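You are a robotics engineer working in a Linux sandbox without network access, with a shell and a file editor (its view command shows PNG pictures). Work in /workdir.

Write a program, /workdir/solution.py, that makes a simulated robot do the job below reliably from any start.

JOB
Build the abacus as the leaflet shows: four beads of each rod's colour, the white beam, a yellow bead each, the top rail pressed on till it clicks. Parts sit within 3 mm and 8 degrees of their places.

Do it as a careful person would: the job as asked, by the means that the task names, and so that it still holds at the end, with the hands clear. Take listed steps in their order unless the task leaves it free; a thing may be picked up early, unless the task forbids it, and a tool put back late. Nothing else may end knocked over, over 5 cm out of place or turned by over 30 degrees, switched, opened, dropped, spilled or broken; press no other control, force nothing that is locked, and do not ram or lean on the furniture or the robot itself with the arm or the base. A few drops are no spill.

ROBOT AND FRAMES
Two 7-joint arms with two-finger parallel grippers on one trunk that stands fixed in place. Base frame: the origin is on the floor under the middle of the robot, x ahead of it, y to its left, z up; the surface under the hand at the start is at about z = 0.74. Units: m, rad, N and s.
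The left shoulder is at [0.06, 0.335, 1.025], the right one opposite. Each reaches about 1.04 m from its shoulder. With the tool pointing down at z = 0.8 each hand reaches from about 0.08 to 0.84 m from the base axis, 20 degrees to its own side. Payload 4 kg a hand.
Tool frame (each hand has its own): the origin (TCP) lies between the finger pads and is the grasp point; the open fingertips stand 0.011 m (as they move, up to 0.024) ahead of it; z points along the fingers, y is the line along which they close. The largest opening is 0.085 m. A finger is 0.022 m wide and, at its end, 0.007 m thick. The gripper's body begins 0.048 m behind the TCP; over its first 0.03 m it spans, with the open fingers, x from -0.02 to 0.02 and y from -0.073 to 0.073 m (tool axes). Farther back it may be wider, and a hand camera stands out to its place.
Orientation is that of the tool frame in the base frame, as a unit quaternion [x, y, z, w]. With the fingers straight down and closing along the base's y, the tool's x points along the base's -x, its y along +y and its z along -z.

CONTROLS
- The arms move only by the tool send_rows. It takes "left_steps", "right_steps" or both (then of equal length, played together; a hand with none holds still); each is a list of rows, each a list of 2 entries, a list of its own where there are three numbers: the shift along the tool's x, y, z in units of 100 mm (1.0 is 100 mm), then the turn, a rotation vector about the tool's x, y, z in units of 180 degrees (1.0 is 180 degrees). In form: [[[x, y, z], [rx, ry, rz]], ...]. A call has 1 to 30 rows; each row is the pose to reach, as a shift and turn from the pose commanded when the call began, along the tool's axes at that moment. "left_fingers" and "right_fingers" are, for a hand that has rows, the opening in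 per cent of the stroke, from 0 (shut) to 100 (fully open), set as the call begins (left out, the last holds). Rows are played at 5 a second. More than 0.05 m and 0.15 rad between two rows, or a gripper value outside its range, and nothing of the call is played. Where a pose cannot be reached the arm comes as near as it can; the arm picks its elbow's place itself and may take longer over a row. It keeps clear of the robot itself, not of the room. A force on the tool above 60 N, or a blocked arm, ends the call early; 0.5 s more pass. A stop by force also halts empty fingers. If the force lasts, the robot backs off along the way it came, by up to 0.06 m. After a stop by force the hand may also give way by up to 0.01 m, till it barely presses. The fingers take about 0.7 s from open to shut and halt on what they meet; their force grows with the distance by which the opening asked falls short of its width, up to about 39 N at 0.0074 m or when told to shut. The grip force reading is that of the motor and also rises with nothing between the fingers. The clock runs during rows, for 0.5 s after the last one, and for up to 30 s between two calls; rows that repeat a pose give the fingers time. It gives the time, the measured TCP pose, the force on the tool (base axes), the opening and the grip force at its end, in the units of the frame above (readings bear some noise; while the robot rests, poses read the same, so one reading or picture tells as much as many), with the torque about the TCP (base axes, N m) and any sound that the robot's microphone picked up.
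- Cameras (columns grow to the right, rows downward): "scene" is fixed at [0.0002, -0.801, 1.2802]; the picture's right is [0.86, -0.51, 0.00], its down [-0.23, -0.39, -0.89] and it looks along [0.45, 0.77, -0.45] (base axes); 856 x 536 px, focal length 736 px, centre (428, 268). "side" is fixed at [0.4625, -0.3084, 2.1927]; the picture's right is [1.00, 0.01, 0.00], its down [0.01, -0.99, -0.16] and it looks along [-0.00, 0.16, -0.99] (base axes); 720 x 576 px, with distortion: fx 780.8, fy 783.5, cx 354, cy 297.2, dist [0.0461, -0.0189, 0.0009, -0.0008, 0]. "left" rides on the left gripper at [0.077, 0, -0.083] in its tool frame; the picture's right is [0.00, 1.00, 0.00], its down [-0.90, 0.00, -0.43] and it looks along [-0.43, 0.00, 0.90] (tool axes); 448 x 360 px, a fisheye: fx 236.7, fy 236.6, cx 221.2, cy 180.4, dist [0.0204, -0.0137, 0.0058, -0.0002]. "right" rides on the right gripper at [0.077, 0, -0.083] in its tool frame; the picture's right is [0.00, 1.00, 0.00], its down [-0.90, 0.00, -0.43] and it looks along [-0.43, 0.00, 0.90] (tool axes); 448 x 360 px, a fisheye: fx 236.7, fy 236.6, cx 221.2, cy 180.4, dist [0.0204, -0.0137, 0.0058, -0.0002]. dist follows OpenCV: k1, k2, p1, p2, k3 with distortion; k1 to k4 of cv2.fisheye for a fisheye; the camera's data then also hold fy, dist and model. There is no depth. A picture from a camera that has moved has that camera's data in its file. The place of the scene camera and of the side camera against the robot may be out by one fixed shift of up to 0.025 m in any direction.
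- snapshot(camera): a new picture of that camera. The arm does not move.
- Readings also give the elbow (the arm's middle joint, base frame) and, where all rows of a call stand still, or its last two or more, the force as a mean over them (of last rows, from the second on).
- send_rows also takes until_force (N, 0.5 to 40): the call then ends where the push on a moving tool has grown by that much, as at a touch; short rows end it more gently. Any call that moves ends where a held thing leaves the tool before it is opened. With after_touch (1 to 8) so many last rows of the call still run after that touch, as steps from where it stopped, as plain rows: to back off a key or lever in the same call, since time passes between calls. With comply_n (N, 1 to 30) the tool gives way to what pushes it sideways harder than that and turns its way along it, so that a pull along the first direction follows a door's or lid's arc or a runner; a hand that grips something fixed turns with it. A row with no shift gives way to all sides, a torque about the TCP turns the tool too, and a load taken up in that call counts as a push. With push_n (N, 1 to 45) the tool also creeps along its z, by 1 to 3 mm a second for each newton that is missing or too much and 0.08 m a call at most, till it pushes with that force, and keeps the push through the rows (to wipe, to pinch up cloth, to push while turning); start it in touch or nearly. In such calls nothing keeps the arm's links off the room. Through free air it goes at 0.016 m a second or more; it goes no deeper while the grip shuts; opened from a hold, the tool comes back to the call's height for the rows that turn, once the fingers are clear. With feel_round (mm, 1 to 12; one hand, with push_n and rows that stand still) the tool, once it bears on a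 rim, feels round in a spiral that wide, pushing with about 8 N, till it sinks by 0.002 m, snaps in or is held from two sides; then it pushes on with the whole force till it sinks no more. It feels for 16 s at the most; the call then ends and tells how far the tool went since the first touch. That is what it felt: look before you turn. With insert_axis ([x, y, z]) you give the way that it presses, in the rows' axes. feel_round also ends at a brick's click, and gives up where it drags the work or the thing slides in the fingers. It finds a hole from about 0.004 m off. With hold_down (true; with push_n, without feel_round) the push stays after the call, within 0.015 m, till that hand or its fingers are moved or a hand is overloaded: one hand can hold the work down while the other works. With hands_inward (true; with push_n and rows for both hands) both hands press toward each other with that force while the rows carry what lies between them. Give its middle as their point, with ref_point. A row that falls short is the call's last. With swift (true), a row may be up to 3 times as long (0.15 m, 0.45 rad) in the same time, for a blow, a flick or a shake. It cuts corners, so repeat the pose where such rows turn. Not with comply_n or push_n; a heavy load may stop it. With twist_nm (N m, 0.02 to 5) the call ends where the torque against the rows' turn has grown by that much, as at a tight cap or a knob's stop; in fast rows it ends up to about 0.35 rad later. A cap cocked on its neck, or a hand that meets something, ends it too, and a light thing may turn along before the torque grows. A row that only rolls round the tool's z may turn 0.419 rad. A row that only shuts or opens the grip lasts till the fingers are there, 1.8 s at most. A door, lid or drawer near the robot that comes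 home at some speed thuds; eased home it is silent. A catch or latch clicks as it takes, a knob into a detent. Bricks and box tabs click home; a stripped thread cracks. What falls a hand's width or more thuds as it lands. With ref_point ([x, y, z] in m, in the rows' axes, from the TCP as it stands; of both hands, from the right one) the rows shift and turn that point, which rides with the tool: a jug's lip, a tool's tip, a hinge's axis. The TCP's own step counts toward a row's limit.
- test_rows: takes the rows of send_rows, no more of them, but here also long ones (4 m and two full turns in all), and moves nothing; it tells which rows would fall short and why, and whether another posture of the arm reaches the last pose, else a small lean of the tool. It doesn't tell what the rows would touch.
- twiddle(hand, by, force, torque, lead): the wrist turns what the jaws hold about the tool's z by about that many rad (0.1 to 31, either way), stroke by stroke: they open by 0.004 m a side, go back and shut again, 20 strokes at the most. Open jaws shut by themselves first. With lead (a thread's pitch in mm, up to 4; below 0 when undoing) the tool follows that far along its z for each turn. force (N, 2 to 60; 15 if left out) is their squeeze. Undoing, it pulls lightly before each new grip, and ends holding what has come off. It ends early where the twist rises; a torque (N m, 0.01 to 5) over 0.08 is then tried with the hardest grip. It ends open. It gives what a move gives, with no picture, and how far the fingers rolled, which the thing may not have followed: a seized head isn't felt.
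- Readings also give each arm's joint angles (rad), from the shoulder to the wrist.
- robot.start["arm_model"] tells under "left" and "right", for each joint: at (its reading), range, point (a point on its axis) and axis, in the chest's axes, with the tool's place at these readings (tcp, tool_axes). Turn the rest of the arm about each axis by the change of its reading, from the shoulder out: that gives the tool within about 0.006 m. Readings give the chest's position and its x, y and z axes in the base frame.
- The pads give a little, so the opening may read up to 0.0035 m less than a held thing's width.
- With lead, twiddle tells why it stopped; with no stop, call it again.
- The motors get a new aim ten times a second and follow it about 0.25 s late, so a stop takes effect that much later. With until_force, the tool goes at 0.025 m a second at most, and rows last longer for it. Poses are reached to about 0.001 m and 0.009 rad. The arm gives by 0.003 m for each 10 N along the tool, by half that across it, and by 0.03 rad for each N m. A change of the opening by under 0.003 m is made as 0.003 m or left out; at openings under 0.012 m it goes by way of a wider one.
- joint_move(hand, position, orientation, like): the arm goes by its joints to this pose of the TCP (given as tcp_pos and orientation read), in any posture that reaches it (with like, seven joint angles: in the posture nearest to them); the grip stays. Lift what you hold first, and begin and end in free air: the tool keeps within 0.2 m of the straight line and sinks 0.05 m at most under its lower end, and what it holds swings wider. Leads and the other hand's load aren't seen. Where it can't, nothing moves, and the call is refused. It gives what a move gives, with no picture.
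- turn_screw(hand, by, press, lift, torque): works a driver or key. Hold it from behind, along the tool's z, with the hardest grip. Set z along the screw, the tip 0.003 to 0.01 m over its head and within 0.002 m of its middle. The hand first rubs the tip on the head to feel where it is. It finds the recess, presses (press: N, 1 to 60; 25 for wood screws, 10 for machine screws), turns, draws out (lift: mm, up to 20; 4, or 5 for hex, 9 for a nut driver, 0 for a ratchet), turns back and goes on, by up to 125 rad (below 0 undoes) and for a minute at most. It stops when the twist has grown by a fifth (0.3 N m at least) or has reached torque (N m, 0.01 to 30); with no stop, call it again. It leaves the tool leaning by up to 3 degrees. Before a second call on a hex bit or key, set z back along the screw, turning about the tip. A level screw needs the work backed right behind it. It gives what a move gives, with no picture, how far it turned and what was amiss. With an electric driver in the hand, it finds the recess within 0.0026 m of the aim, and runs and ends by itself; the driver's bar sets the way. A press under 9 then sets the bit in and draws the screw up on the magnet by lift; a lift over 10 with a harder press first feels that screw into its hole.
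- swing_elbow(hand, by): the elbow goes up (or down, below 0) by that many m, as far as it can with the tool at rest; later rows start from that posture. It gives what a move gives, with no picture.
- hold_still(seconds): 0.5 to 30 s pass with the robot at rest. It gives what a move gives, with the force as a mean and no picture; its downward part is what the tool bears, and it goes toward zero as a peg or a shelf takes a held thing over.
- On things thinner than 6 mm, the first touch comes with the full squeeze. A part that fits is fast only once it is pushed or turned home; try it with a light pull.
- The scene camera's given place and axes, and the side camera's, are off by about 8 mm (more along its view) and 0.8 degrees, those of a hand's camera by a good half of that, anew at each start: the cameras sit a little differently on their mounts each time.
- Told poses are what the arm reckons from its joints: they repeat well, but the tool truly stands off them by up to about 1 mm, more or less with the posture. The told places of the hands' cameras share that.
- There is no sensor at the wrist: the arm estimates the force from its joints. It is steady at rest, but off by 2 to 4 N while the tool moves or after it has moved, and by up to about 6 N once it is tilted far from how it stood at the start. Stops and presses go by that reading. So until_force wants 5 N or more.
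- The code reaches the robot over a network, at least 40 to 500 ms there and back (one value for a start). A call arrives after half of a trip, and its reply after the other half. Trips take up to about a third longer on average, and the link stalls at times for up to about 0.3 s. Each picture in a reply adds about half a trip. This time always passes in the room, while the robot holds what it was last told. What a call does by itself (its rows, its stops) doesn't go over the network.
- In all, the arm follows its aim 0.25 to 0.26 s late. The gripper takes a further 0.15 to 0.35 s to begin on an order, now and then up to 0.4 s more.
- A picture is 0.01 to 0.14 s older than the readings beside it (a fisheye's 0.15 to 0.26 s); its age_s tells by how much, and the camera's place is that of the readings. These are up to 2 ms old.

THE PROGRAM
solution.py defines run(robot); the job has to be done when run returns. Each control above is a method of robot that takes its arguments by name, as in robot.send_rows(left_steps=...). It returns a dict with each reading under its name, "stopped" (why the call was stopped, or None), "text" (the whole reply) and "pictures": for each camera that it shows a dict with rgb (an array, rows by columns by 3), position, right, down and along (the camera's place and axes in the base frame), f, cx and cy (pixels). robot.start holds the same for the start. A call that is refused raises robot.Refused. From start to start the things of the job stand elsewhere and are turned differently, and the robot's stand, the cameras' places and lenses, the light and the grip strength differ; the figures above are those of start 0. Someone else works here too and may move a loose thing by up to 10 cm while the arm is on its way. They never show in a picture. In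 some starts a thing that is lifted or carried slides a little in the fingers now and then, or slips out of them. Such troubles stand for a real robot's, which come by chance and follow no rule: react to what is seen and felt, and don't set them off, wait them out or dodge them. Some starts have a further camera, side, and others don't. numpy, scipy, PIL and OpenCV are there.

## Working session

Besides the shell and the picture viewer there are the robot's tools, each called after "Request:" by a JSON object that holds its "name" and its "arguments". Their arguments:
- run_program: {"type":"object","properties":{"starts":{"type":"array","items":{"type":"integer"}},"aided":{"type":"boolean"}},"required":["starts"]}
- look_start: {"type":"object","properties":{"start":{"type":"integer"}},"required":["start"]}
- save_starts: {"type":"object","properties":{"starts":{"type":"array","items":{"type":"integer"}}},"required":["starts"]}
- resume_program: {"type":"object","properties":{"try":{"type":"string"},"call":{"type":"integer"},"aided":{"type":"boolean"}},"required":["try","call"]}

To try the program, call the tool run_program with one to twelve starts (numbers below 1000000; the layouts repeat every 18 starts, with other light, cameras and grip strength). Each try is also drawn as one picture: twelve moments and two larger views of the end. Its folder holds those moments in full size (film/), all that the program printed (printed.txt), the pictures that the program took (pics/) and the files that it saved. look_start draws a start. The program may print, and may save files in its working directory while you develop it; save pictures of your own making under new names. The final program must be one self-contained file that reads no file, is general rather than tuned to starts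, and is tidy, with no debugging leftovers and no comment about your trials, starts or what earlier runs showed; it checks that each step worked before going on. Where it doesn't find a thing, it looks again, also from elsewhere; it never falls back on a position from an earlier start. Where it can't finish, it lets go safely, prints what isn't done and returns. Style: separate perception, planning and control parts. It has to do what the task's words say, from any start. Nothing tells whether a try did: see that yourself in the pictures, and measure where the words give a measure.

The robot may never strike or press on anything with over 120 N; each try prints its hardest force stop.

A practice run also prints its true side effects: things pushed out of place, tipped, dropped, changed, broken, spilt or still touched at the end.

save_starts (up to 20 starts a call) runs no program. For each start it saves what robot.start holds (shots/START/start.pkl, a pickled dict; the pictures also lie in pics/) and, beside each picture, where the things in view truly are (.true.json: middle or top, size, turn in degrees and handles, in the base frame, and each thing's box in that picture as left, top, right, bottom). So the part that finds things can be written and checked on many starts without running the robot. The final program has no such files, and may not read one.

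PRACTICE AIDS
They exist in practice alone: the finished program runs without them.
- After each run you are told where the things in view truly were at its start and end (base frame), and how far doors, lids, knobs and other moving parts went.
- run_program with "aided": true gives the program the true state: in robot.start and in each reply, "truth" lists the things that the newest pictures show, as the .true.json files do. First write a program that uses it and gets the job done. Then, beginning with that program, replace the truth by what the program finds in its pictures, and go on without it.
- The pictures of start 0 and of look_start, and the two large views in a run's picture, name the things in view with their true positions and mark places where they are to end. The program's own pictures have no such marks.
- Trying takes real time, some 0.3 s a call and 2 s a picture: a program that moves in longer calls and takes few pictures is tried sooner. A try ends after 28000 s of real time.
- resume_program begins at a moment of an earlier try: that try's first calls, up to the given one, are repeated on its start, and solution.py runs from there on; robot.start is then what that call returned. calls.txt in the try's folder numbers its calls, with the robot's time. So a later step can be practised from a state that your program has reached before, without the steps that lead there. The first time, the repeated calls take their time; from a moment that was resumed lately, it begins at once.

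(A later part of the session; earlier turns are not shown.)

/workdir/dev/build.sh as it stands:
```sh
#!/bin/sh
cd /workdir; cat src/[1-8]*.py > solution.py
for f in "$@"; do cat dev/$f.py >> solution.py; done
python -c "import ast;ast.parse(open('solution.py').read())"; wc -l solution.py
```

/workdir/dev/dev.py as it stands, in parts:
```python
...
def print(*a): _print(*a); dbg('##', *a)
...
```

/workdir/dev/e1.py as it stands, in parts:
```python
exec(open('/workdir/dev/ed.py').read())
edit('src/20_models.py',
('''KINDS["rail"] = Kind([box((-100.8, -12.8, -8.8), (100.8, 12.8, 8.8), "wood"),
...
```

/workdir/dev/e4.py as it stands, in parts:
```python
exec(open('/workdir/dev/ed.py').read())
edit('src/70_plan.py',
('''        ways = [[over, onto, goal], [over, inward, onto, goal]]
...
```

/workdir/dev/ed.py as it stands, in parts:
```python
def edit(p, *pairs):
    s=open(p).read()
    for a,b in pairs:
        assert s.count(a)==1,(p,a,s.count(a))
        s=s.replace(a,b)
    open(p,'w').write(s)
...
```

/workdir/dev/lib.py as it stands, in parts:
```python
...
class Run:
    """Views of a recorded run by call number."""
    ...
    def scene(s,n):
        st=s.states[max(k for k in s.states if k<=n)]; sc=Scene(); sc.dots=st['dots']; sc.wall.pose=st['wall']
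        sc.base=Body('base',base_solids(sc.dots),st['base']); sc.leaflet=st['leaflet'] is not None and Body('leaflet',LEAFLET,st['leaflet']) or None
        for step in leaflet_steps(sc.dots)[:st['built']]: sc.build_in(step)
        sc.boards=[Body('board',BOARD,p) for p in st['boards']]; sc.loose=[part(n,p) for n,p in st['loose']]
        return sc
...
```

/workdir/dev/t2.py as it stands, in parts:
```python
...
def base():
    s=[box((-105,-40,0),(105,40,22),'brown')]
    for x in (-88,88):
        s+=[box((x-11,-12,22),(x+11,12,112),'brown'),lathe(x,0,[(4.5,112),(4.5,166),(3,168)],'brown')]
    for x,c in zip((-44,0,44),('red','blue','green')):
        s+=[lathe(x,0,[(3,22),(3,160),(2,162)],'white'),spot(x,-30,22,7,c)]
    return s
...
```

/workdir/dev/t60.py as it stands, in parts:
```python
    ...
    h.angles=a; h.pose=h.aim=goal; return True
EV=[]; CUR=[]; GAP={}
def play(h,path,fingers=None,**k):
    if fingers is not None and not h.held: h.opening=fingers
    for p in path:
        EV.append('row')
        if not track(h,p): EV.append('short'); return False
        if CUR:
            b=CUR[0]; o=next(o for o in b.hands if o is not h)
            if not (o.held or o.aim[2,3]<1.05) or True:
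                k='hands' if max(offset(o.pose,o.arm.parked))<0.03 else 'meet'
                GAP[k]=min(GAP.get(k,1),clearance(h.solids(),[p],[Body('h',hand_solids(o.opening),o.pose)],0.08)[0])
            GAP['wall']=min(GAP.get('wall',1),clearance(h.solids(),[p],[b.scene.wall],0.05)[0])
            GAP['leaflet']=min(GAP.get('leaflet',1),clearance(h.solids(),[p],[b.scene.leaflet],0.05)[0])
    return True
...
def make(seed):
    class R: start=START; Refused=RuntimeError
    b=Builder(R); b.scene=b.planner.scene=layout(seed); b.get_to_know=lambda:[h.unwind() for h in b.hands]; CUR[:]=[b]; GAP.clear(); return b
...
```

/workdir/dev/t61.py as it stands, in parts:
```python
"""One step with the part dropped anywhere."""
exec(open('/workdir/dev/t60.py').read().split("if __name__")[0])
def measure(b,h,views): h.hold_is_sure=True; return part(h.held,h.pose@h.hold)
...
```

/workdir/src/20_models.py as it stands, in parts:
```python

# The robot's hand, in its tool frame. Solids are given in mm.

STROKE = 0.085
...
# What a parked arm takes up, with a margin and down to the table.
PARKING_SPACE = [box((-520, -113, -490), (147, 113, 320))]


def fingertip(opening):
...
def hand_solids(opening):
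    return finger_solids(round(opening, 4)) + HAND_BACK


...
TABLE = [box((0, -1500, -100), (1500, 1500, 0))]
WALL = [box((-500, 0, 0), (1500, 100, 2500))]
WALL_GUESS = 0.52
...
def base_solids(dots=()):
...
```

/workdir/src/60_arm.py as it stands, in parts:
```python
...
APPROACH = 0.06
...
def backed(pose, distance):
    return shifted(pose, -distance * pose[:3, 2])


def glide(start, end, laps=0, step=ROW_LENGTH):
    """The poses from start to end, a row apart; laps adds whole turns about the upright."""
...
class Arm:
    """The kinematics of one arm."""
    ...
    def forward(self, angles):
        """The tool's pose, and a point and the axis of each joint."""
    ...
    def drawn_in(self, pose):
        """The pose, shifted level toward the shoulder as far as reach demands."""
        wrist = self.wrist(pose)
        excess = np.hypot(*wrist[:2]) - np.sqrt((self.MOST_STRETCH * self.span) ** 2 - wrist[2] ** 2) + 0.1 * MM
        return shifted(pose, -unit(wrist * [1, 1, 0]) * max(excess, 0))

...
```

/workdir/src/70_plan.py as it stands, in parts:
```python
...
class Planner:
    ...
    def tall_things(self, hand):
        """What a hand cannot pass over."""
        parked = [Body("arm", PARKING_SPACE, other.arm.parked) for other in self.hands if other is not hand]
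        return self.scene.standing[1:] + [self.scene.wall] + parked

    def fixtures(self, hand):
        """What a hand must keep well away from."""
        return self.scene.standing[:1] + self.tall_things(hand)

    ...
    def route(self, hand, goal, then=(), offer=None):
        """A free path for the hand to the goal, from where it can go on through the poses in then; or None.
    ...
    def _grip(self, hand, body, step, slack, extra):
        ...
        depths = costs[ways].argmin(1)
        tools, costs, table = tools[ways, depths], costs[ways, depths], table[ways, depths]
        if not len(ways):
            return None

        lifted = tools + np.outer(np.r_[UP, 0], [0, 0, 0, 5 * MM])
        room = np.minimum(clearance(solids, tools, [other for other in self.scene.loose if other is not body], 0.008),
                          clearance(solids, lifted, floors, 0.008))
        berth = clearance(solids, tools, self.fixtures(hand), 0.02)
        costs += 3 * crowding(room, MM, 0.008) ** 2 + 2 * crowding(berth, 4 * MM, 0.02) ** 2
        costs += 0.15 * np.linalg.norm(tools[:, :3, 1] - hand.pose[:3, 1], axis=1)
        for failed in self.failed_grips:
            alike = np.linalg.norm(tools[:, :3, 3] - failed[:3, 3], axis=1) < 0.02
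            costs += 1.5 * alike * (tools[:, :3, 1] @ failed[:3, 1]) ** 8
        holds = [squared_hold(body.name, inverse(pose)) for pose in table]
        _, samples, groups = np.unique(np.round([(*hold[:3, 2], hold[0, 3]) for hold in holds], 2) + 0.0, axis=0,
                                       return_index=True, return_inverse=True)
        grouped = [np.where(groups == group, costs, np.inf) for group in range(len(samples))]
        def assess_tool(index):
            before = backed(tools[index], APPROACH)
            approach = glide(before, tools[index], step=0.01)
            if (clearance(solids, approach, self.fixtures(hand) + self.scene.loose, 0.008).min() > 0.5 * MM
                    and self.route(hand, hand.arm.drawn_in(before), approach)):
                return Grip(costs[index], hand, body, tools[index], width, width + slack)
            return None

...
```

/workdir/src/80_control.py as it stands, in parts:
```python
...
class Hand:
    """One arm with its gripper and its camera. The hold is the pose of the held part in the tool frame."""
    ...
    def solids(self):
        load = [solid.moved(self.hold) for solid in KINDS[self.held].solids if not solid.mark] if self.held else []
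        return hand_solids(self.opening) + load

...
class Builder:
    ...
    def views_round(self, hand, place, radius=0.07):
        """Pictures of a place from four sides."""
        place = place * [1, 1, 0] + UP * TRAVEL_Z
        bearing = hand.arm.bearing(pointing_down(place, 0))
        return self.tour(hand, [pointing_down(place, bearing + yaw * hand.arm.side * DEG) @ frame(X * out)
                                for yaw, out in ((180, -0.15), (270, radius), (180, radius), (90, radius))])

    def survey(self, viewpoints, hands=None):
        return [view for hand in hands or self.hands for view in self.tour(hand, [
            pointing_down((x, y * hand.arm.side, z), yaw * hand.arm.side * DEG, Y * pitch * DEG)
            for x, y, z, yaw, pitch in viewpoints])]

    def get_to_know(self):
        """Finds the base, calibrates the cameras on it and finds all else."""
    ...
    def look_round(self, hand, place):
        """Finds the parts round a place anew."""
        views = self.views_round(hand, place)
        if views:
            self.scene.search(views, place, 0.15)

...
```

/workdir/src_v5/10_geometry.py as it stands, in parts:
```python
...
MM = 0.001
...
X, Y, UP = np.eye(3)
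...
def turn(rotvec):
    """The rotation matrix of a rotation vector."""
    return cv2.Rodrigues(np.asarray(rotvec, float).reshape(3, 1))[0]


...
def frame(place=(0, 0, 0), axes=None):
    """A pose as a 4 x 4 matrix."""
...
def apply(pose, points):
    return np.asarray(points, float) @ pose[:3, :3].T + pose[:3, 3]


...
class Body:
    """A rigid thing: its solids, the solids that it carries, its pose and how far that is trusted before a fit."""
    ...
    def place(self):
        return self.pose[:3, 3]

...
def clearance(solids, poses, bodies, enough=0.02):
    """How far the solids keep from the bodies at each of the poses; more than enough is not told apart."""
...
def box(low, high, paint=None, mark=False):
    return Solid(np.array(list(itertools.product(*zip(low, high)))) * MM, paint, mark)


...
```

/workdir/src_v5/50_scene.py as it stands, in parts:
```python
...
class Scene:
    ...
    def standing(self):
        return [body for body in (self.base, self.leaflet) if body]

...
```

View /workdir/dev/a.png

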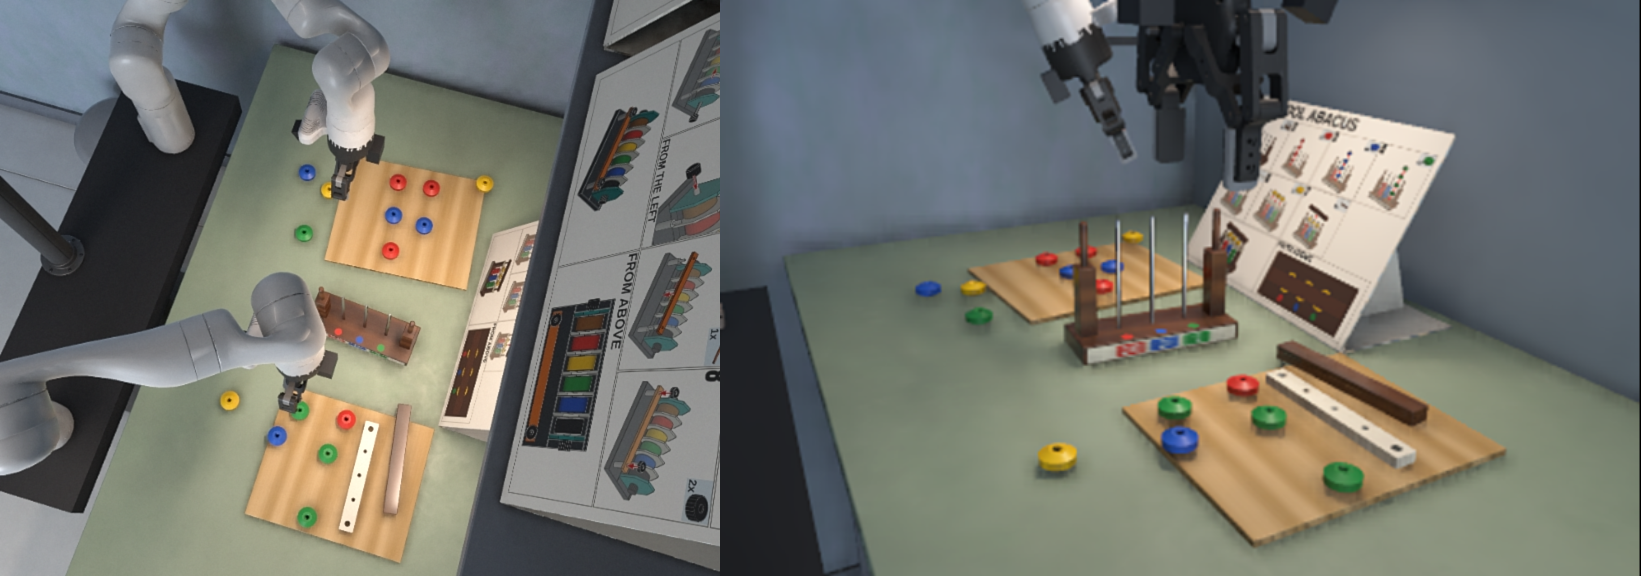

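```bash
cd /workdir && cat > dev/t92.py <<'E'
"""Least gaps along all recorded rows."""
exec(open('/workdir/dev/lib.py').read())
def pose(r,h): return frame(r[h+'_tcp_pos'],Rotation.from_quat(r[h+'_orientation']).as_matrix())
res={k:[] for k in('wall','leaflet','trunk','back','elbow','base','other')}
for d in sorted(glob.glob('/workdir/runs/*/states.pkl')):
    name=d.split('/')[-2]
    if name[:3] not in sys.argv[1].split(','): continue
    r=Run(name); log=r.log; last=log[0][2]; k0=sorted(r.states)
    if not k0: continue
    sc=r.scene(k0[-1]); trunk=Body('t',[box((-300,-500,0),(120,500,1600))],frame()); back=Body('b',[box((0,-900,0),(100,900,2000))],frame(X*(sc.leaflet.place[0]+0.19)))
    best={k:(1,0,0) for k in res}
    for i,(c,kw,rep) in enumerate(log):
        if c in('snapshot','start'): continue
        if c=='send_rows':
            h='left' if 'left_steps' in kw else 'right'; o='right' if h=='left' else 'left'; p=pose(last,h)
            path=np.array([p@frame(np.array(s)/10,turn(np.array(t)*np.pi)) for s,t in kw[h+'_steps']]); S=hand_solids(max(0,rep[h+'_width']))
            g={n:clearance(S,path,[b],0.12).min() for n,b in(('wall',sc.wall),('leaflet',sc.leaflet),('trunk',trunk),('back',back),('other',Body('h',hand_solids(max(0,rep[o+'_width'])),pose(rep,o))))}
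            g['elbow']=sc.wall.place[1]-rep['left_elbow'][1]
            if 'until_force' not in kw and 'push_n' not in kw and len(path)>4: g['base']=clearance(S,path,[Body('b',base_solids(),sc.base.pose)],0.05).min()
            for n,v in g.items():
                if v<best[n][0]: best[n]=(v,i,h,rep[h+'_tcp_pos'])
        last=rep
    for n in res: res[n].append((round(best[n][0],3),name,*best[n][1:]))
for n in res:
    print(n)
    for x in sorted(res[n])[:5]: print('  ',*x)
E
python dev/t92.py 021,022,025,026,029
```

```text
wall
   -0.003 029_start70 108 left [0.7189, 0.3526, 0.826]
   -0.001 022_start42 97 left [0.6406, 0.4468, 0.9553]
   0.006 022_start37 290 left [0.7738, 0.3974, 0.8284]
   0.008 026_start60 98 left [0.6393, 0.4486, 0.826]
   0.009 021_start29 87 left [0.7063, 0.4761, 0.7705]
leaflet
   0.003 025_start51 227 right [0.783, -0.2, 0.7679]
   0.004 029_start69 229 right [0.7827, -0.1979, 0.7679]
   0.01 021_start25 237 right [0.8301, -0.3194, 0.7702]
   0.01 026_start61 238 right [0.8279, -0.3202, 0.7688]
   0.011 026_start55 99 left [0.8034, 0.2176, 0.7738]
trunk
   0.039 026_start65 168 left [0.225, 0.3582, 0.9517]
   0.077 029_start71 310 left [0.2965, -0.1652, 0.7647]
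   0.078 026_start61 244 right [0.5055, -0.0203, 0.9531]
   0.083 021_start25 241 right [0.5064, -0.0209, 0.8863]
   0.093 022_start42 400 left [0.4566, -0.1915, 1.0098]
back
   0.087 021_start26 104 left [0.7805, 0.3691, 0.8307]
   0.098 021_start30 143 left [0.7569, 0.3215, 0.8334]
   0.1 025_start44 103 left [0.7804, 0.3792, 0.827]
   0.102 021_start25 235 right [0.8302, -0.3194, 0.77]
   0.102 025_start51 96 left [0.7615, 0.4431, 0.8322]
elbow
   0.128 026_start57 101 left [0.8114, 0.3441, 0.8256]
   0.13 022_start39 104 left [0.8135, 0.3448, 0.8263]
   0.139 026_start58 1 left [0.5221, 0.2486, 1.06]
   0.152 029_start70 100 left [0.72, 0.3488, 0.9549]
   0.165 026_start61 163 left [0.7928, 0.3849, 0.9612]
base
   0.002 022_start40 98 right [0.5973, -0.1434, 0.8277]
   0.002 029_start76 95 right [0.5968, -0.1443, 0.8276]
   0.01 026_start58 102 right [0.5993, -0.1131, 0.8841]
   0.011 021_start25 105 right [0.6214, 0.0798, 0.8252]
   0.012 021_start26 47 left [0.6412, 0.171, 0.9417]
other
   -0.037 029_start71 295 left [0.4208, -0.2377, 0.9403]
   0.009 022_start34 227 right [0.5864, -0.0789, 0.9543]
   0.011 029_start72 298 left [0.5238, -0.0227, 0.9541]
   0.012 022_start36 306 left [0.5253, -0.0236, 0.9537]
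   0.013 026_start54 295 left [0.5231, -0.0202, 0.9552]
```

```bash
cd /workdir && grep -H "^      wall" runs/029_*/debug.txt runs/026_*/debug.txt | cut -c1-80; awk '/^\[97\]/{f=1} f{print} /^\[112\]/{exit}' runs/029_start70/debug.txt | cut -c1-260; awk '/^\[92\]/{f=1} f{print} /^\[101\]/{exit}' runs/029_start76/debug.txt | cut -c1-260; grep -n "def find_wall" -A28 src/40_search.py
```

```text
runs/029_start66/debug.txt:      wall [  0. 570.   0.] yaw 0.0 tilt 0.0
runs/029_start67/debug.txt:      wall [  0. 665.   0.] yaw 0.0 tilt 0.0
runs/029_start68/debug.txt:      wall [  0. 565.   0.] yaw 0.0 tilt 0.0
runs/029_start69/debug.txt:      wall [  0. 665.   0.] yaw 0.0 tilt 0.0
runs/029_start70/debug.txt:      wall [  0. 520.   0.] yaw 0.0 tilt 0.0
runs/029_start71/debug.txt:      wall [  0. 615.   0.] yaw 0.0 tilt 0.0
runs/029_start72/debug.txt:      wall [  0. 565.   0.] yaw 0.0 tilt 0.0
runs/029_start73/debug.txt:      wall [  0. 570.   0.] yaw 0.0 tilt 0.0
runs/029_start74/debug.txt:      wall [  0. 620.   0.] yaw 0.0 tilt 0.0
runs/029_start75/debug.txt:      wall [  0. 570.   0.] yaw 0.0 tilt 0.0
runs/029_start76/debug.txt:      wall [  0. 565.   0.] yaw 0.0 tilt 0.0
runs/029_start77/debug.txt:      wall [  0. 570.   0.] yaw 0.0 tilt 0.0
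runs/026_start54/debug.txt:      wall [  0. 570.   0.] yaw 0.0 tilt 0.0
runs/026_start55/debug.txt:      wall [  0. 565.   0.] yaw 0.0 tilt 0.0
runs/026_start56/debug.txt:      wall [  0. 615.   0.] yaw 0.0 tilt 0.0
runs/026_start57/debug.txt:      wall [  0. 565.   0.] yaw 0.0 tilt 0.0
runs/026_start58/debug.txt:      wall [  0. 565.   0.] yaw 0.0 tilt 0.0
runs/026_start59/debug.txt:      wall [  0. 565.   0.] yaw 0.0 tilt 0.0
runs/026_start60/debug.txt:      wall [  0. 615.   0.] yaw 0.0 tilt 0.0
runs/026_start61/debug.txt:      wall [  0. 565.   0.] yaw 0.0 tilt 0.0
runs/026_start62/debug.txt:      wall [  0. 620.   0.] yaw 0.0 tilt 0.0
runs/026_start63/debug.txt:      wall [  0. 615.   0.] yaw 0.0 tilt 0.0
runs/026_start64/debug.txt:      wall [  0. 665.   0.] yaw 0.0 tilt 0.0
runs/026_start65/debug.txt:      wall [  0. 670.   0.] yaw 0.0 tilt 0.0
runs/026_start65/debug.txt:      wall [  0. 670.   0.] yaw 0.0 tilt 0.0
runs/026_start65/debug.txt:      wall [  0. 670.   0.] yaw 0.0 tilt 0.0
[97] send_rows right 4 {} t 254.8 [0.4564, -0.0372, 0.9521] q [0.53, 0.52, -0.16, 1.47, 0.09, 1.16, -0.18] ey -0.2281 w 0.0455 F [0.1, -0.5, -0.5] []
[98] snap right
    check_base 0.1s True [ 545.5 -101.1  739.9] yaw 30.6 tilt 0.0 [1041.53    0.98]
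    shows_seated 0.0s red bead 3 True 0.85
    choose_grip 0.3s left cost 1.66 open 0.049 red [719.4 324.4 752.6] yaw -0.1 tilt 32.9 yaw/lean [-90.   0. -21.   0.] hold [ 4.  -0.  17.4] [12. -0.]
[99] send_rows right 12 {} t 258.8 [0.4198, -0.3602, 1.0604] q [-0.0, 0.13, 0.1, 1.68, -0.01, 1.34, 0.11] ey -0.336 w 0.0455 F [-0.1, 0.8, -1.2] []
[100] send_rows left 17 {'left_fingers': 57.64705882352941} t 263.0 [0.72, 0.3488, 0.9549] q [-0.09, 1.04, 0.45, 0.55, -0.74, 1.72, -1.29] ey 0.3679 w 0.0488 F [0.6, 0.9, 0.3] []
[101] snap left
    check_base 0.0s True [ 545.5 -101.1  739.9] yaw 30.6 tilt 0.0 [60.7  1. ]
    review 0.3s n=14 red [718.3 324.7 753. ] yaw 0.1 tilt 29.5
    choose_grip 0.2s left cost 1.09 open 0.049 red [718.3 324.7 753. ] yaw 0.1 tilt 29.5 yaw/lean [-90.  -0. -17.   0.] hold [-0.  -0.  17.4] [12. -0.]
[102] send_rows left 5 {'left_fingers': 57.64705882352941} t 265.8 [0.7183, 0.3486, 0.8267] q [0.0, 1.09, 0.49, 0.86, -0.74, 1.39, -1.13] ey 0.3351 w 0.0488 F [0.6, 1.5, 0.8] []
[103] snap left
    check_base 0.0s True [ 545.5 -101.1  739.9] yaw 30.6 tilt 0.0 [27.17  0.93]
    review 0.5s n=14 red [718.4 324.3 753. ] yaw 0.3 tilt 32.8
    choose_grip 0.2s left cost 1.54 open 0.049 red [718.4 324.3 753. ] yaw 0.3 tilt 32.8 yaw/lean [-104.   -9.  -19.    0.] hold [ 4.   0.  17.4] [12.  0.]
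[104] send_rows left 5 {'left_fingers': 57.64705882352941} t 268.6 [0.7121, 0.3491, 0.8268] q [-0.04, 1.03, 0.4, 1.0, -0.76, 1.27, -0.78] ey 0.351 w 0.0488 F [-0.1, -0.7, -0.2] []
[105] snap left
    check_base 0.0s True [ 545.5 -101.1  739.9] yaw 30.6 tilt 0.0 [299.87   0.68]
    review 0.2s n=14 red [718.5 323.6 752.3] yaw 0.3 tilt 33.2
    choose_grip 0.3s left cost 1.86 open 0.049 red [718.5 323.6 752.3] yaw 0.3 tilt 33.2 yaw/lean [-90.  -1.  -9.   0.] hold [-4.   0.  15.9] [23.  0.]
[106] send_rows left 5 {'left_fingers': 57.64705882352941} t 271.3 [0.7173, 0.3395, 0.8268] q [0.11, 1.06, 0.55, 0.91, -0.66, 1.32, -1.19] ey 0.2961 w 0.0488 F [0.8, -1.6, 1.7] []
[107] snap left
    check_base 0.0s True [ 545.5 -101.1  739.9] yaw 30.6 tilt 0.0 [13.47  0.72]
    review 0.3s n=14 red [718.6 324.9 753. ] yaw 0.6 tilt 32.3
    choose_grip 0.1s left cost 1.47 open 0.049 red [718.6 324.9 753. ] yaw 0.6 tilt 32.3 yaw/lean [-76.   6. -20.   0.] hold [ 0.   0.  18.9] [12.  0.]
[108] send_rows left 5 {'left_fingers': 57.64705882352941} t 274.0 [0.7189, 0.3526, 0.826] q [-0.04, 1.14, 0.49, 0.77, -0.78, 1.48, -1.37] ey 0.3511 w 0.0488 F [1.8, 0.6, 0.5] []
[109] snap left
    check_base 0.0s True [ 545.5 -101.1  739.9] yaw 30.6 tilt 0.0 [19.99  1.  ]
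    review 0.5s n=14 red [718.7 326.  754.5] yaw 1.1 tilt 33.1
    choose_grip 0.3s left cost 1.82 open 0.049 red [718.7 326.  754.5] yaw 1.1 tilt 33.1 yaw/lean [-76.   4.  -9.   0.] hold [ 0.   0.  17.4] [23.  0.]
[110] send_rows left 3 {'left_fingers': 57.64705882352941} t 276.6 [0.722, 0.3392, 0.8316] q [0.09, 1.12, 0.58, 0.77, -0.68, 1.45, -1.48] ey 0.3031 w 0.0488 F [1.6, -0.4, 0.8] []
[111] snap left
    check_base 0.0s True [ 545.5 -101.1  739.9] yaw 30.6 tilt 0.0 [0. 0.]
    review 0.4s n=14 red [718.8 326.3 754.8] yaw 0.9 tilt 30.7
    choose_grip 0.1s left cost 0.98 open 0.049 red [718.8 326.3 754.8] yaw 0.9 tilt 30.7 yaw/lean [-75.   4. -18.   0.] hold [ 0.   0.  15.9] [12.  0.]
[112] send_rows left 3 {'left_fingers': 57.64705882352941} t 278.9 [0.7187, 0.3505, 0.8263] q [-0.02, 1.11, 0.5, 0.83, -0.77, 1.42, -1.37] ey 0.3419 w 0.0488 F [0.2, 1.1, -0.7] []
[92] send_rows left 13 {} t 225.3 [0.4207, 0.3595, 1.0601] q [0.07, 0.13, 0.18, 1.67, -0.03, 1.34, 0.12] ey 0.3321 w 0.0461 F [1.4, -0.2, -0.3] []
[93] send_rows right 17 {'right_fingers': 57.64705882352941} t 229.8 [0.5967, -0.1431, 0.944] q [0.56, 0.8, 0.2, 1.02, 0.13, 1.46, -2.0] ey -0.1731 w 0.0491 F [0.2, -0.2, 1.0] []
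[94] snap right
    check_base 0.1s True [561.7 -46.9 740.1] yaw -178.4 tilt 0.0 [457.68   0.95]
    review 0.5s n=14 red [ 596.7 -166.1  753.4] yaw -0.0 tilt 31.1
    choose_grip 0.4s right cost 2.08 open 0.049 red [ 596.7 -166.1  753.4] yaw -0.0 tilt 31.1 yaw/lean [90. -0. 19.  0.] hold [-4.  -0.  17.4] [-12.  -0.]
[95] send_rows right 5 {'right_fingers': 57.64705882352941} t 232.7 [0.5968, -0.1443, 0.8276] q [0.58, 0.93, 0.19, 1.17, 0.16, 1.2, -2.09] ey -0.1509 w 0.0491 F [-0.6, 0.9, 2.3] []
[96] snap right
    check_base 0.0s True [561.7 -46.9 740.1] yaw -178.4 tilt 0.0 [99.25  0.84]
    review 0.8s n=14 red [ 596.2 -166.   753.5] yaw -0.1 tilt 31.5
    choose_grip 0.5s right cost 2.18 open 0.049 red [ 596.2 -166.   753.5] yaw -0.1 tilt 31.5 yaw/lean [90. -0. 20.  0.] hold [-4.   0.  17.4] [-12.  -0.]
[97] send_rows right 8 {'until_force': 9, 'right_fingers': 57.64705882352941} t 237.6 [0.5968, -0.164, 0.7716] q [0.56, 0.99, 0.2, 1.24, 0.16, 1.07, -2.1] ey -0.1471 w 0.0491 F [-0.5, 0.2, 1.9] []
[98] snap right
    still_there 0.0s True [ 595.9 -165.9  753.4] yaw -0.1 tilt 31.5 [367.7    0.79]
[99] send_rows right 2 {'right_fingers': 0.0} t 240.3 [0.5968, -0.1643, 0.7718] q [0.56, 1.0, 0.2, 1.24, 0.16, 1.08, -2.1] ey -0.1461 w 0.036 F [-0.9, 0.2, 0.8] []
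[100] send_rows right 5 {} t 242.0 [0.597, -0.1643, 0.8316] q [0.56, 0.91, 0.21, 1.2, 0.16, 1.19, -2.06] ey -0.157 w 0.036 F [-0.4, -0.8, 1.1] []
[101] send_rows right 28 {} t 248.4 [0.5983, -0.0843, 0.9574] q [0.2, 0.82, -0.56, 1.0, 0.41, 1.43, 0.5] ey -0.277 w 0.036 F [1.1, -0.9, -0.3] []
163:def find_wall(views):
164-    """The y at which the table ends at the bluer wall on its left, or None."""
165-    plan = Floorplan(views, TABLE_Z, ((0.3, 0.6), (0.46, 0.8)), 5 * MM)
166-    blueness = np.percentile(plan.paint("wall"), 70, axis=0)
167-    rise = blueness[3:] - blueness[:-3]
168-    return plan.ys[rise.argmax() + 1] if rise.max() > 0.3 else None
169-
170-
171-def painted_points(paint, views, others, area):
172-    """Points in the room over an area that show a paint from all sides, where no known thing accounts for it."""
173-    (x0, x1), (y0, y1) = area
174-    grid = np.mgrid[x0:x1:0.008, y0:y1:0.008, TABLE_Z + 0.01:TABLE_Z + 0.2:0.008].reshape(3, -1).T
175-    rasters, found = [view.paints[paint].widened() for view in views], []
176-    for points in np.array_split(grid, len(grid) // 40000 + 1):
177-        ayes, noes = np.zeros((2, len(points)))
178-        for view, raster in zip(views, rasters):
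179-            seen = view.sees(points)
180-            for other in others:
181-                seen[seen] = ~other.hides(view.eye, view.eye + 5 * (points[seen] - view.eye), 2 * MM)
182-            painted = raster.at(view.project(points)) > 0.5
183-            ayes, noes = ayes + (seen & painted), noes + (seen & ~painted)
184-            points, ayes, noes = (values[noes < 2 + ayes / 3] for values in (points, ayes, noes))
185-        found.append(points[ayes >= 2 + 3 * noes])
186-    return np.concatenate(found)
187-
188-
189-def bar_lines(points, count=2):
190-    """Poses with their x along the bar-long lines that have most of the points on them."""
191-    poses = []
```

```bash
cd /workdir && python - <<'E'
import sys; sys.path.insert(0,'dev'); from ed import *
edit('src/20_models.py',
("""PARKING_SPACE = [box((-520, -113, -490), (147, 113, 320))]
""","""PARKING_SPACE = [box((-520, -113, -490), (147, 113, 320))]
TRUNK = Body("trunk", [box((-300, -450, 0), (130, 450, 1600))], frame())
"""),
("# The robot's hand, in its tool frame. Solids are given in mm.","# The robot; its hand is given in the tool frame. Solids are given in mm."),
("WALL = [box((-500, 0, 0), (1500, 100, 2500))]","WALL = [box((-500, 0, 0), (1500, 100, 800)), box((-500, -15, 800), (1500, 100, 2500))]  # with a margin higher up"))
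edit('src/70_plan.py',
("return self.scene.standing[1:] + [self.scene.wall] + parked","return self.scene.standing[1:] + [self.scene.wall, TRUNK] + parked"),
("""        berth = clearance(solids, tools, self.fixtures(hand), 0.02)
""","""        berth = np.minimum(*(clearance(solids, tools @ frame(-UP * back), self.fixtures(hand), 0.02)
                             for back in (0, APPROACH)))
"""),
("""            before = backed(tools[index], APPROACH)
            approach = glide(before, tools[index], step=0.01)
            if (clearance(solids, approach, self.fixtures(hand) + self.scene.loose, 0.008).min() > 0.5 * MM
                    and self.route(hand, hand.arm.drawn_in(before), approach)):
""","""            before = hand.arm.drawn_in(backed(tools[index], APPROACH))
            approach = [before] + glide(before, tools[index], step=0.01)
            if (clearance(solids, approach, self.fixtures(hand), 0.008).min() > 2 * MM
                    and clearance(solids, approach, self.scene.loose, 0.008).min() > 0.5 * MM
                    and self.route(hand, before, approach)):
"""))
edit('dev/t60.py',("""            GAP['wall']=min(GAP.get('wall',1),clearance(h.solids(),[p],[b.scene.wall],0.05)[0])
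""","""            GAP['wall']=min(GAP.get('wall',1),clearance(h.solids(),[p],[Body('w',[box((-500,0,0),(1500,100,2500))],b.scene.wall.pose)] if 0 else [Body('w',RW,b.scene.wall.pose)],0.05)[0])
"""),("EV=[]; CUR=[]; GAP={}\n","EV=[]; CUR=[]; GAP={}; RW=[box((-500,0,0),(1500,100,2500))]\n"))
E
grep -n "wall" src/*.py | cut -c1-170
export OMP_NUM_THREADS=1 OPENBLAS_NUM_THREADS=1
(timeout 1500 python dev/t61.py 'range(40)' near > dev/new_near.txt 2>&1 &) ; timeout 560 python dev/t61.py 'range(100)' bead > dev/new_bead.txt 2>&1; grep -c OK dev/new_bead.txt; cut -c1-280 dev/new_bead.txt | grep -E "drag|regrip|FAIL|Error|Trace|short"; echo; cut -c1-280 dev/old_bead.txt | grep -E "drag|regrip|FAIL|Error|Trace|short"
```

```text
src/30_fit.py:108:        "wall": np.log((smooth[..., 2] + 5) / (smooth[..., 1] + 5)) / 0.25,
src/40_search.py:163:def find_wall(views):
src/40_search.py:164:    """The y at which the table ends at the bluer wall on its left, or None."""
src/40_search.py:166:    blueness = np.percentile(plan.paint("wall"), 70, axis=0)
src/50_scene.py:47:        self.wall = Body("wall", WALL, frame(Y * WALL_GUESS))
src/50_scene.py:61:        return [body for body in self.standing + [self.wall] + self.loose if body is not but]
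src/50_scene.py:83:        self.wall.pose = frame(Y * (find_wall(views) or self.wall.place[1]))
src/70_plan.py:90:        return self.scene.standing[1:] + [self.scene.wall, TRUNK] + parked
src/70_plan.py:108:        """Whether the arm can take the tool along a path, with the elbow off the wall and the forearm off the base."""
src/70_plan.py:110:        if elbows is None or elbows[:, 1].max() > max(self.scene.wall.place[1] - self.ARM_ROOM, elbows[0, 1] + 2 * MM):
100
2 OK green at [0.76 0.05] rel [-0.1   0.08] yaw 0 side 0 gap 19 86 4s {'drag': 1} {'it lay where no hand could grip it.': 1} {'hands': 80, 'wall': 50, 'leaflet': 50}
41 OK blue at [0.79 0.05] rel [ 0.14 -0.02] yaw 0 side 0 gap 16 17 3s {'drag': 1} {'it lay where no hand could grip it.': 1} {'hands': 80, 'wall': 50, 'leaflet': 25}

2 OK green at [0.76 0.05] rel [-0.1   0.08] yaw 0 side 0 gap 19 86 3s {'drag': 1} {'it lay where no hand could grip it.': 1} {'hands': 80, 'wall': 50, 'leaflet': 50}
41 OK blue at [0.79 0.05] rel [ 0.14 -0.02] yaw 0 side 0 gap 16 17 3s {'drag': 1} {'it lay where no hand could grip it.': 1} {'hands': 80, 'wall': 50, 'leaflet': 25}
```

```bash
cd /workdir && cat > dev/t93.py <<'E'
"""look_round at any place, with either hand: gaps and number of views."""
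exec(open('/workdir/dev/t60.py').read().split("if __name__")[0])
Hand.look=lambda h:h.pose
_print=print
for seed in eval(sys.argv[1]):
    b=make(seed); b.get_to_know(); g=np.random.default_rng(seed); out=[]; msgs=[]; print=lambda *a:msgs.append(a[0]); EV.clear(); xmin=1
    v=b.survey(b.SURVEY)+b.survey(b.SECOND_SURVEY); out.append(len(v))
    for _ in range(12):
        h=b.hands[g.integers(2)]; place=np.array([g.uniform(.2,.88),h.arm.side*g.uniform(-.22,.5),.75])
        v=b.views_round(h,place); out.append(len(v))
        for p in v: xmin=min(xmin,min(apply(p,s.corners)[:,0].min() for s in h.solids()))
        if len(v)<4: out[-1]=(len(v),h.name[0],place[:2].round(2).tolist())
    _print(seed,out,{k:v for k,v in Counter(EV).items()},dict(Counter(msgs)),{k:round(v/MM) for k,v in GAP.items()},round(xmin,3),flush=True)
E
export OMP_NUM_THREADS=1 OPENBLAS_NUM_THREADS=1; timeout 560 python dev/t93.py 'range(12)' | cut -c1-420
```

```text
0 [26, 4, 4, 4, 4, 4, 4, 4, 4, 4, 4, 4, 4] {'row': 1010, 'unwind': 3} {} {'hands': 62, 'wall': 50, 'leaflet': 50} 0.143
1 [26, 4, 4, 4, 4, 4, 4, 4, 4, 4, 4, 4, 4] {'row': 1065, 'unwind': 4} {} {'hands': 63, 'wall': 50, 'leaflet': 50} 0.151
2 [26, 4, 4, 4, 4, 4, 4, 4, 4, 4, 4, 4, 4] {'row': 1062, 'unwind': 3} {} {'hands': 61, 'wall': 38, 'leaflet': 50} 0.151
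3 [26, 4, 4, 4, 4, 4, 4, 4, 4, 4, 4, 4, 4] {'row': 1017, 'unwind': 2} {} {'hands': 64, 'wall': 34, 'leaflet': 50} 0.152
4 [26, 4, 4, 4, 4, 4, 4, 4, 4, 4, 4, 4, 4] {'row': 996, 'unwind': 3} {} {'hands': 64, 'wall': 42, 'leaflet': 50} 0.151
5 [26, 4, 4, 4, 4, 4, 4, 4, 4, 4, 4, 4, 4] {'row': 1051, 'unwind': 3} {} {'hands': 66, 'wall': 36, 'leaflet': 50} 0.134
6 [26, 4, 4, 4, 4, 4, 4, 4, 4, 4, 4, 4, 4] {'row': 1043, 'unwind': 2} {} {'hands': 80, 'wall': 42, 'leaflet': 50} 0.15
7 [26, 4, 4, 4, 4, 4, 4, 4, 4, 4, 4, 4, 4] {'row': 1013, 'unwind': 3} {} {'hands': 72, 'wall': 36, 'leaflet': 50} 0.151
8 [26, 4, 4, 4, 4, 4, 4, 4, 4, 4, 4, 4, 4] {'row': 1058, 'unwind': 5} {} {'hands': 62, 'wall': 38, 'leaflet': 50} 0.151
9 [26, 4, 4, 4, 4, 4, 4, 4, 4, 4, 4, 4, 4] {'row': 1004, 'unwind': 3} {} {'hands': 70, 'wall': 36, 'leaflet': 50} 0.15
10 [26, 4, 4, 4, 4, 4, 4, 4, 4, 4, 4, 4, 4] {'row': 1004, 'unwind': 3} {} {'hands': 80, 'wall': 36, 'leaflet': 50} 0.15
11 [26, 4, 4, 4, 4, 4, 4, 4, 4, 4, 4, 4, 4] {'row': 1019, 'unwind': 1} {} {'hands': 59, 'wall': 37, 'leaflet': 50} 0.151
```

```bash
cd /workdir && cat > dev/t94.py <<'E'
"""Least gaps along the recorded joint moves, taken as straight in joint space."""
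exec(open('/workdir/dev/lib.py').read())
def pose(r,h): return frame(r[h+'_tcp_pos'],Rotation.from_quat(r[h+'_orientation']).as_matrix())
RW=[box((-500,0,0),(1500,100,2500))]; rows=[]
for d in sorted(glob.glob('/workdir/runs/*/states.pkl')):
    name=d.split('/')[-2]
    if name[:3] not in sys.argv[1].split(','): continue
    r=Run(name); log=r.log; last=log[0][2]; k0=sorted(r.states)
    if not k0: continue
    sc=r.scene(k0[-1]); arms={h:Arm(last,h) for h in('left','right')}
    for i,(c,kw,rep) in enumerate(log):
        if c in('snapshot','start'): continue
        if c in('joint_move','swing_elbow'):
            h=kw['hand']; o='right' if h=='left' else 'left'; a,b=np.array(last[h+'_joint angles']),np.array(rep[h+'_joint angles'])
            fk=[arms[h].forward(a+(b-a)*s) for s in np.linspace(0,1,30)]; path=np.array([f[0] for f in fk]); S=hand_solids(STROKE)
            g=[clearance(S,path,[x],0.2).min() for x in(Body('w',RW,sc.wall.pose),sc.leaflet,Body('h',S,pose(rep,o)))]
            rows.append((np.round(g+[sc.wall.place[1]-max(f[1][3][1] for f in fk),path[:,2,3].min()],3),name,i,c,h))
        last=rep
print(len(rows),Counter((r[3],r[2]<8) for r in rows))
for k,n in enumerate(('wall','leaflet','other','elbow','z')):
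    print(n)
    for x in sorted(rows,key=lambda r:r[0][k])[:4]: print('  ',x[0][k],*x[1:])
E
python dev/t94.py 021,022,025,026,029; grep -c OK dev/new_near.txt; grep FAIL dev/new_near.txt | cut -c1-330
```

```text
231 Counter({('swing_elbow', True): 88, ('joint_move', True): 88, ('swing_elbow', False): 28, ('joint_move', False): 27})
wall
   0.085 029_start70 128 swing_elbow left
   0.086 029_start70 129 joint_move left
   0.087 029_start70 2 joint_move left
   0.116 022_start34 126 joint_move left
leaflet
   0.2 021_start25 1 swing_elbow left
   0.2 021_start25 2 joint_move left
   0.2 021_start25 3 swing_elbow right
   0.2 021_start25 4 joint_move right
other
   -0.015 029_start71 298 swing_elbow left
   0.152 029_start69 1 swing_elbow left
   0.153 022_start39 1 swing_elbow left
   0.153 022_start39 2 joint_move left
elbow
   0.095 021_start26 1 swing_elbow left
   0.109 025_start51 1 swing_elbow left
   0.113 025_start44 1 swing_elbow left
   0.138 026_start58 2 swing_elbow left
z
   0.942 029_start71 298 swing_elbow left
   0.993 029_start77 3 swing_elbow right
   1.009 022_start42 4 swing_elbow right
   1.009 025_start44 1 swing_elbow left
40
```

```bash
cd /workdir && cat > dev/pre71.py <<'E'

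def PRELUDE(self):
    self.look_round(self.hands[0], np.array([0.3743, -0.184, 0.749]))
E
python dev/mkresume.py 029_start71 289 pre71; export OMP_NUM_THREADS=1 OPENBLAS_NUM_THREADS=1; (python dev/t60.py 'range(300,316)' > dev/o1.txt 2>&1 &)
```

```text
2181 solution.py
```

Request:
{"name": "resume_program", "arguments": {"try": "runs/029_start71", "call": 289}}

```text
start 71: the program ran to its end; ended at 808 s after 50 calls; force stops 0; side effects: none; picture: runs/030_start71/film.png
truly, at the start (base frame, m): abacus base middle [0.585, 0.027, 0.824], turned -5.0 degrees; red bead middle [0.563, 0.354, 0.757], turned 156.0 degrees; red bead middle [0.635, 0.362, 0.757], turned -42.0 degrees; red bead middle [0.59, 0.2, 0.757], turned -86.0 degrees; red bead middle [0.602, -0.158, 0.757], turned 116.0 degrees; yellow bead middle [0.741, 0.404, 0.757], turned 29.0 degrees; blue bead middle [0.642, 0.274, 0.757], turned 177.0 degrees; blue bead middle [0.575, 0.278, 0.757], turned -3.0 degrees; blue bead middle [0.369, 0.324, 0.749], turned -157.0 degrees; blue bead middle [0.485, -0.225, 0.757], turned -67.0 degrees; yellow bead middle [0.428, 0.298, 0.749], turned 25.0 degrees; green bead middle [0.587, -0.229, 0.757], turned -10.0 degrees; green bead middle [0.406, 0.188, 0.749], turned 77.0 degrees; green bead middle [0.584, -0.348, 0.757], turned -22.0 degrees; green bead middle [0.511, -0.167, 0.757], turned -90.0 degrees; yellow bead middle [0.374, -0.186, 0.749], turned -155.0 degrees
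truly, at the end (base frame, m): abacus base middle [0.585, 0.027, 0.824], turned -5.0 degrees; red bead middle [0.541, 0.03, 0.793], turned 153.0 degrees; red bead middle [0.541, 0.031, 0.811], turned -46.0 degrees; red bead middle [0.54, 0.031, 0.829], turned -87.0 degrees; red bead middle [0.54, 0.03, 0.775], turned 96.0 degrees; yellow bead middle [0.54, 0.031, 0.875], turned 20.0 degrees; blue bead middle [0.585, 0.027, 0.775], turned -179.0 degrees; blue bead middle [0.585, 0.027, 0.793], turned -12.0 degrees; blue bead middle [0.585, 0.026, 0.829], turned -130.0 degrees; blue bead middle [0.585, 0.027, 0.811], turned -90.0 degrees; yellow bead middle [0.585, 0.027, 0.875], turned 20.0 degrees; green bead middle [0.63, 0.023, 0.811], turned -13.0 degrees; green bead middle [0.63, 0.023, 0.775], turned 74.0 degrees; green bead middle [0.63, 0.023, 0.793], turned -28.0 degrees; green bead middle [0.63, 0.023, 0.829], turned -91.0 degrees; yellow bead middle [0.629, 0.023, 0.875], turned 154.0 degrees
The abacus is built.
```

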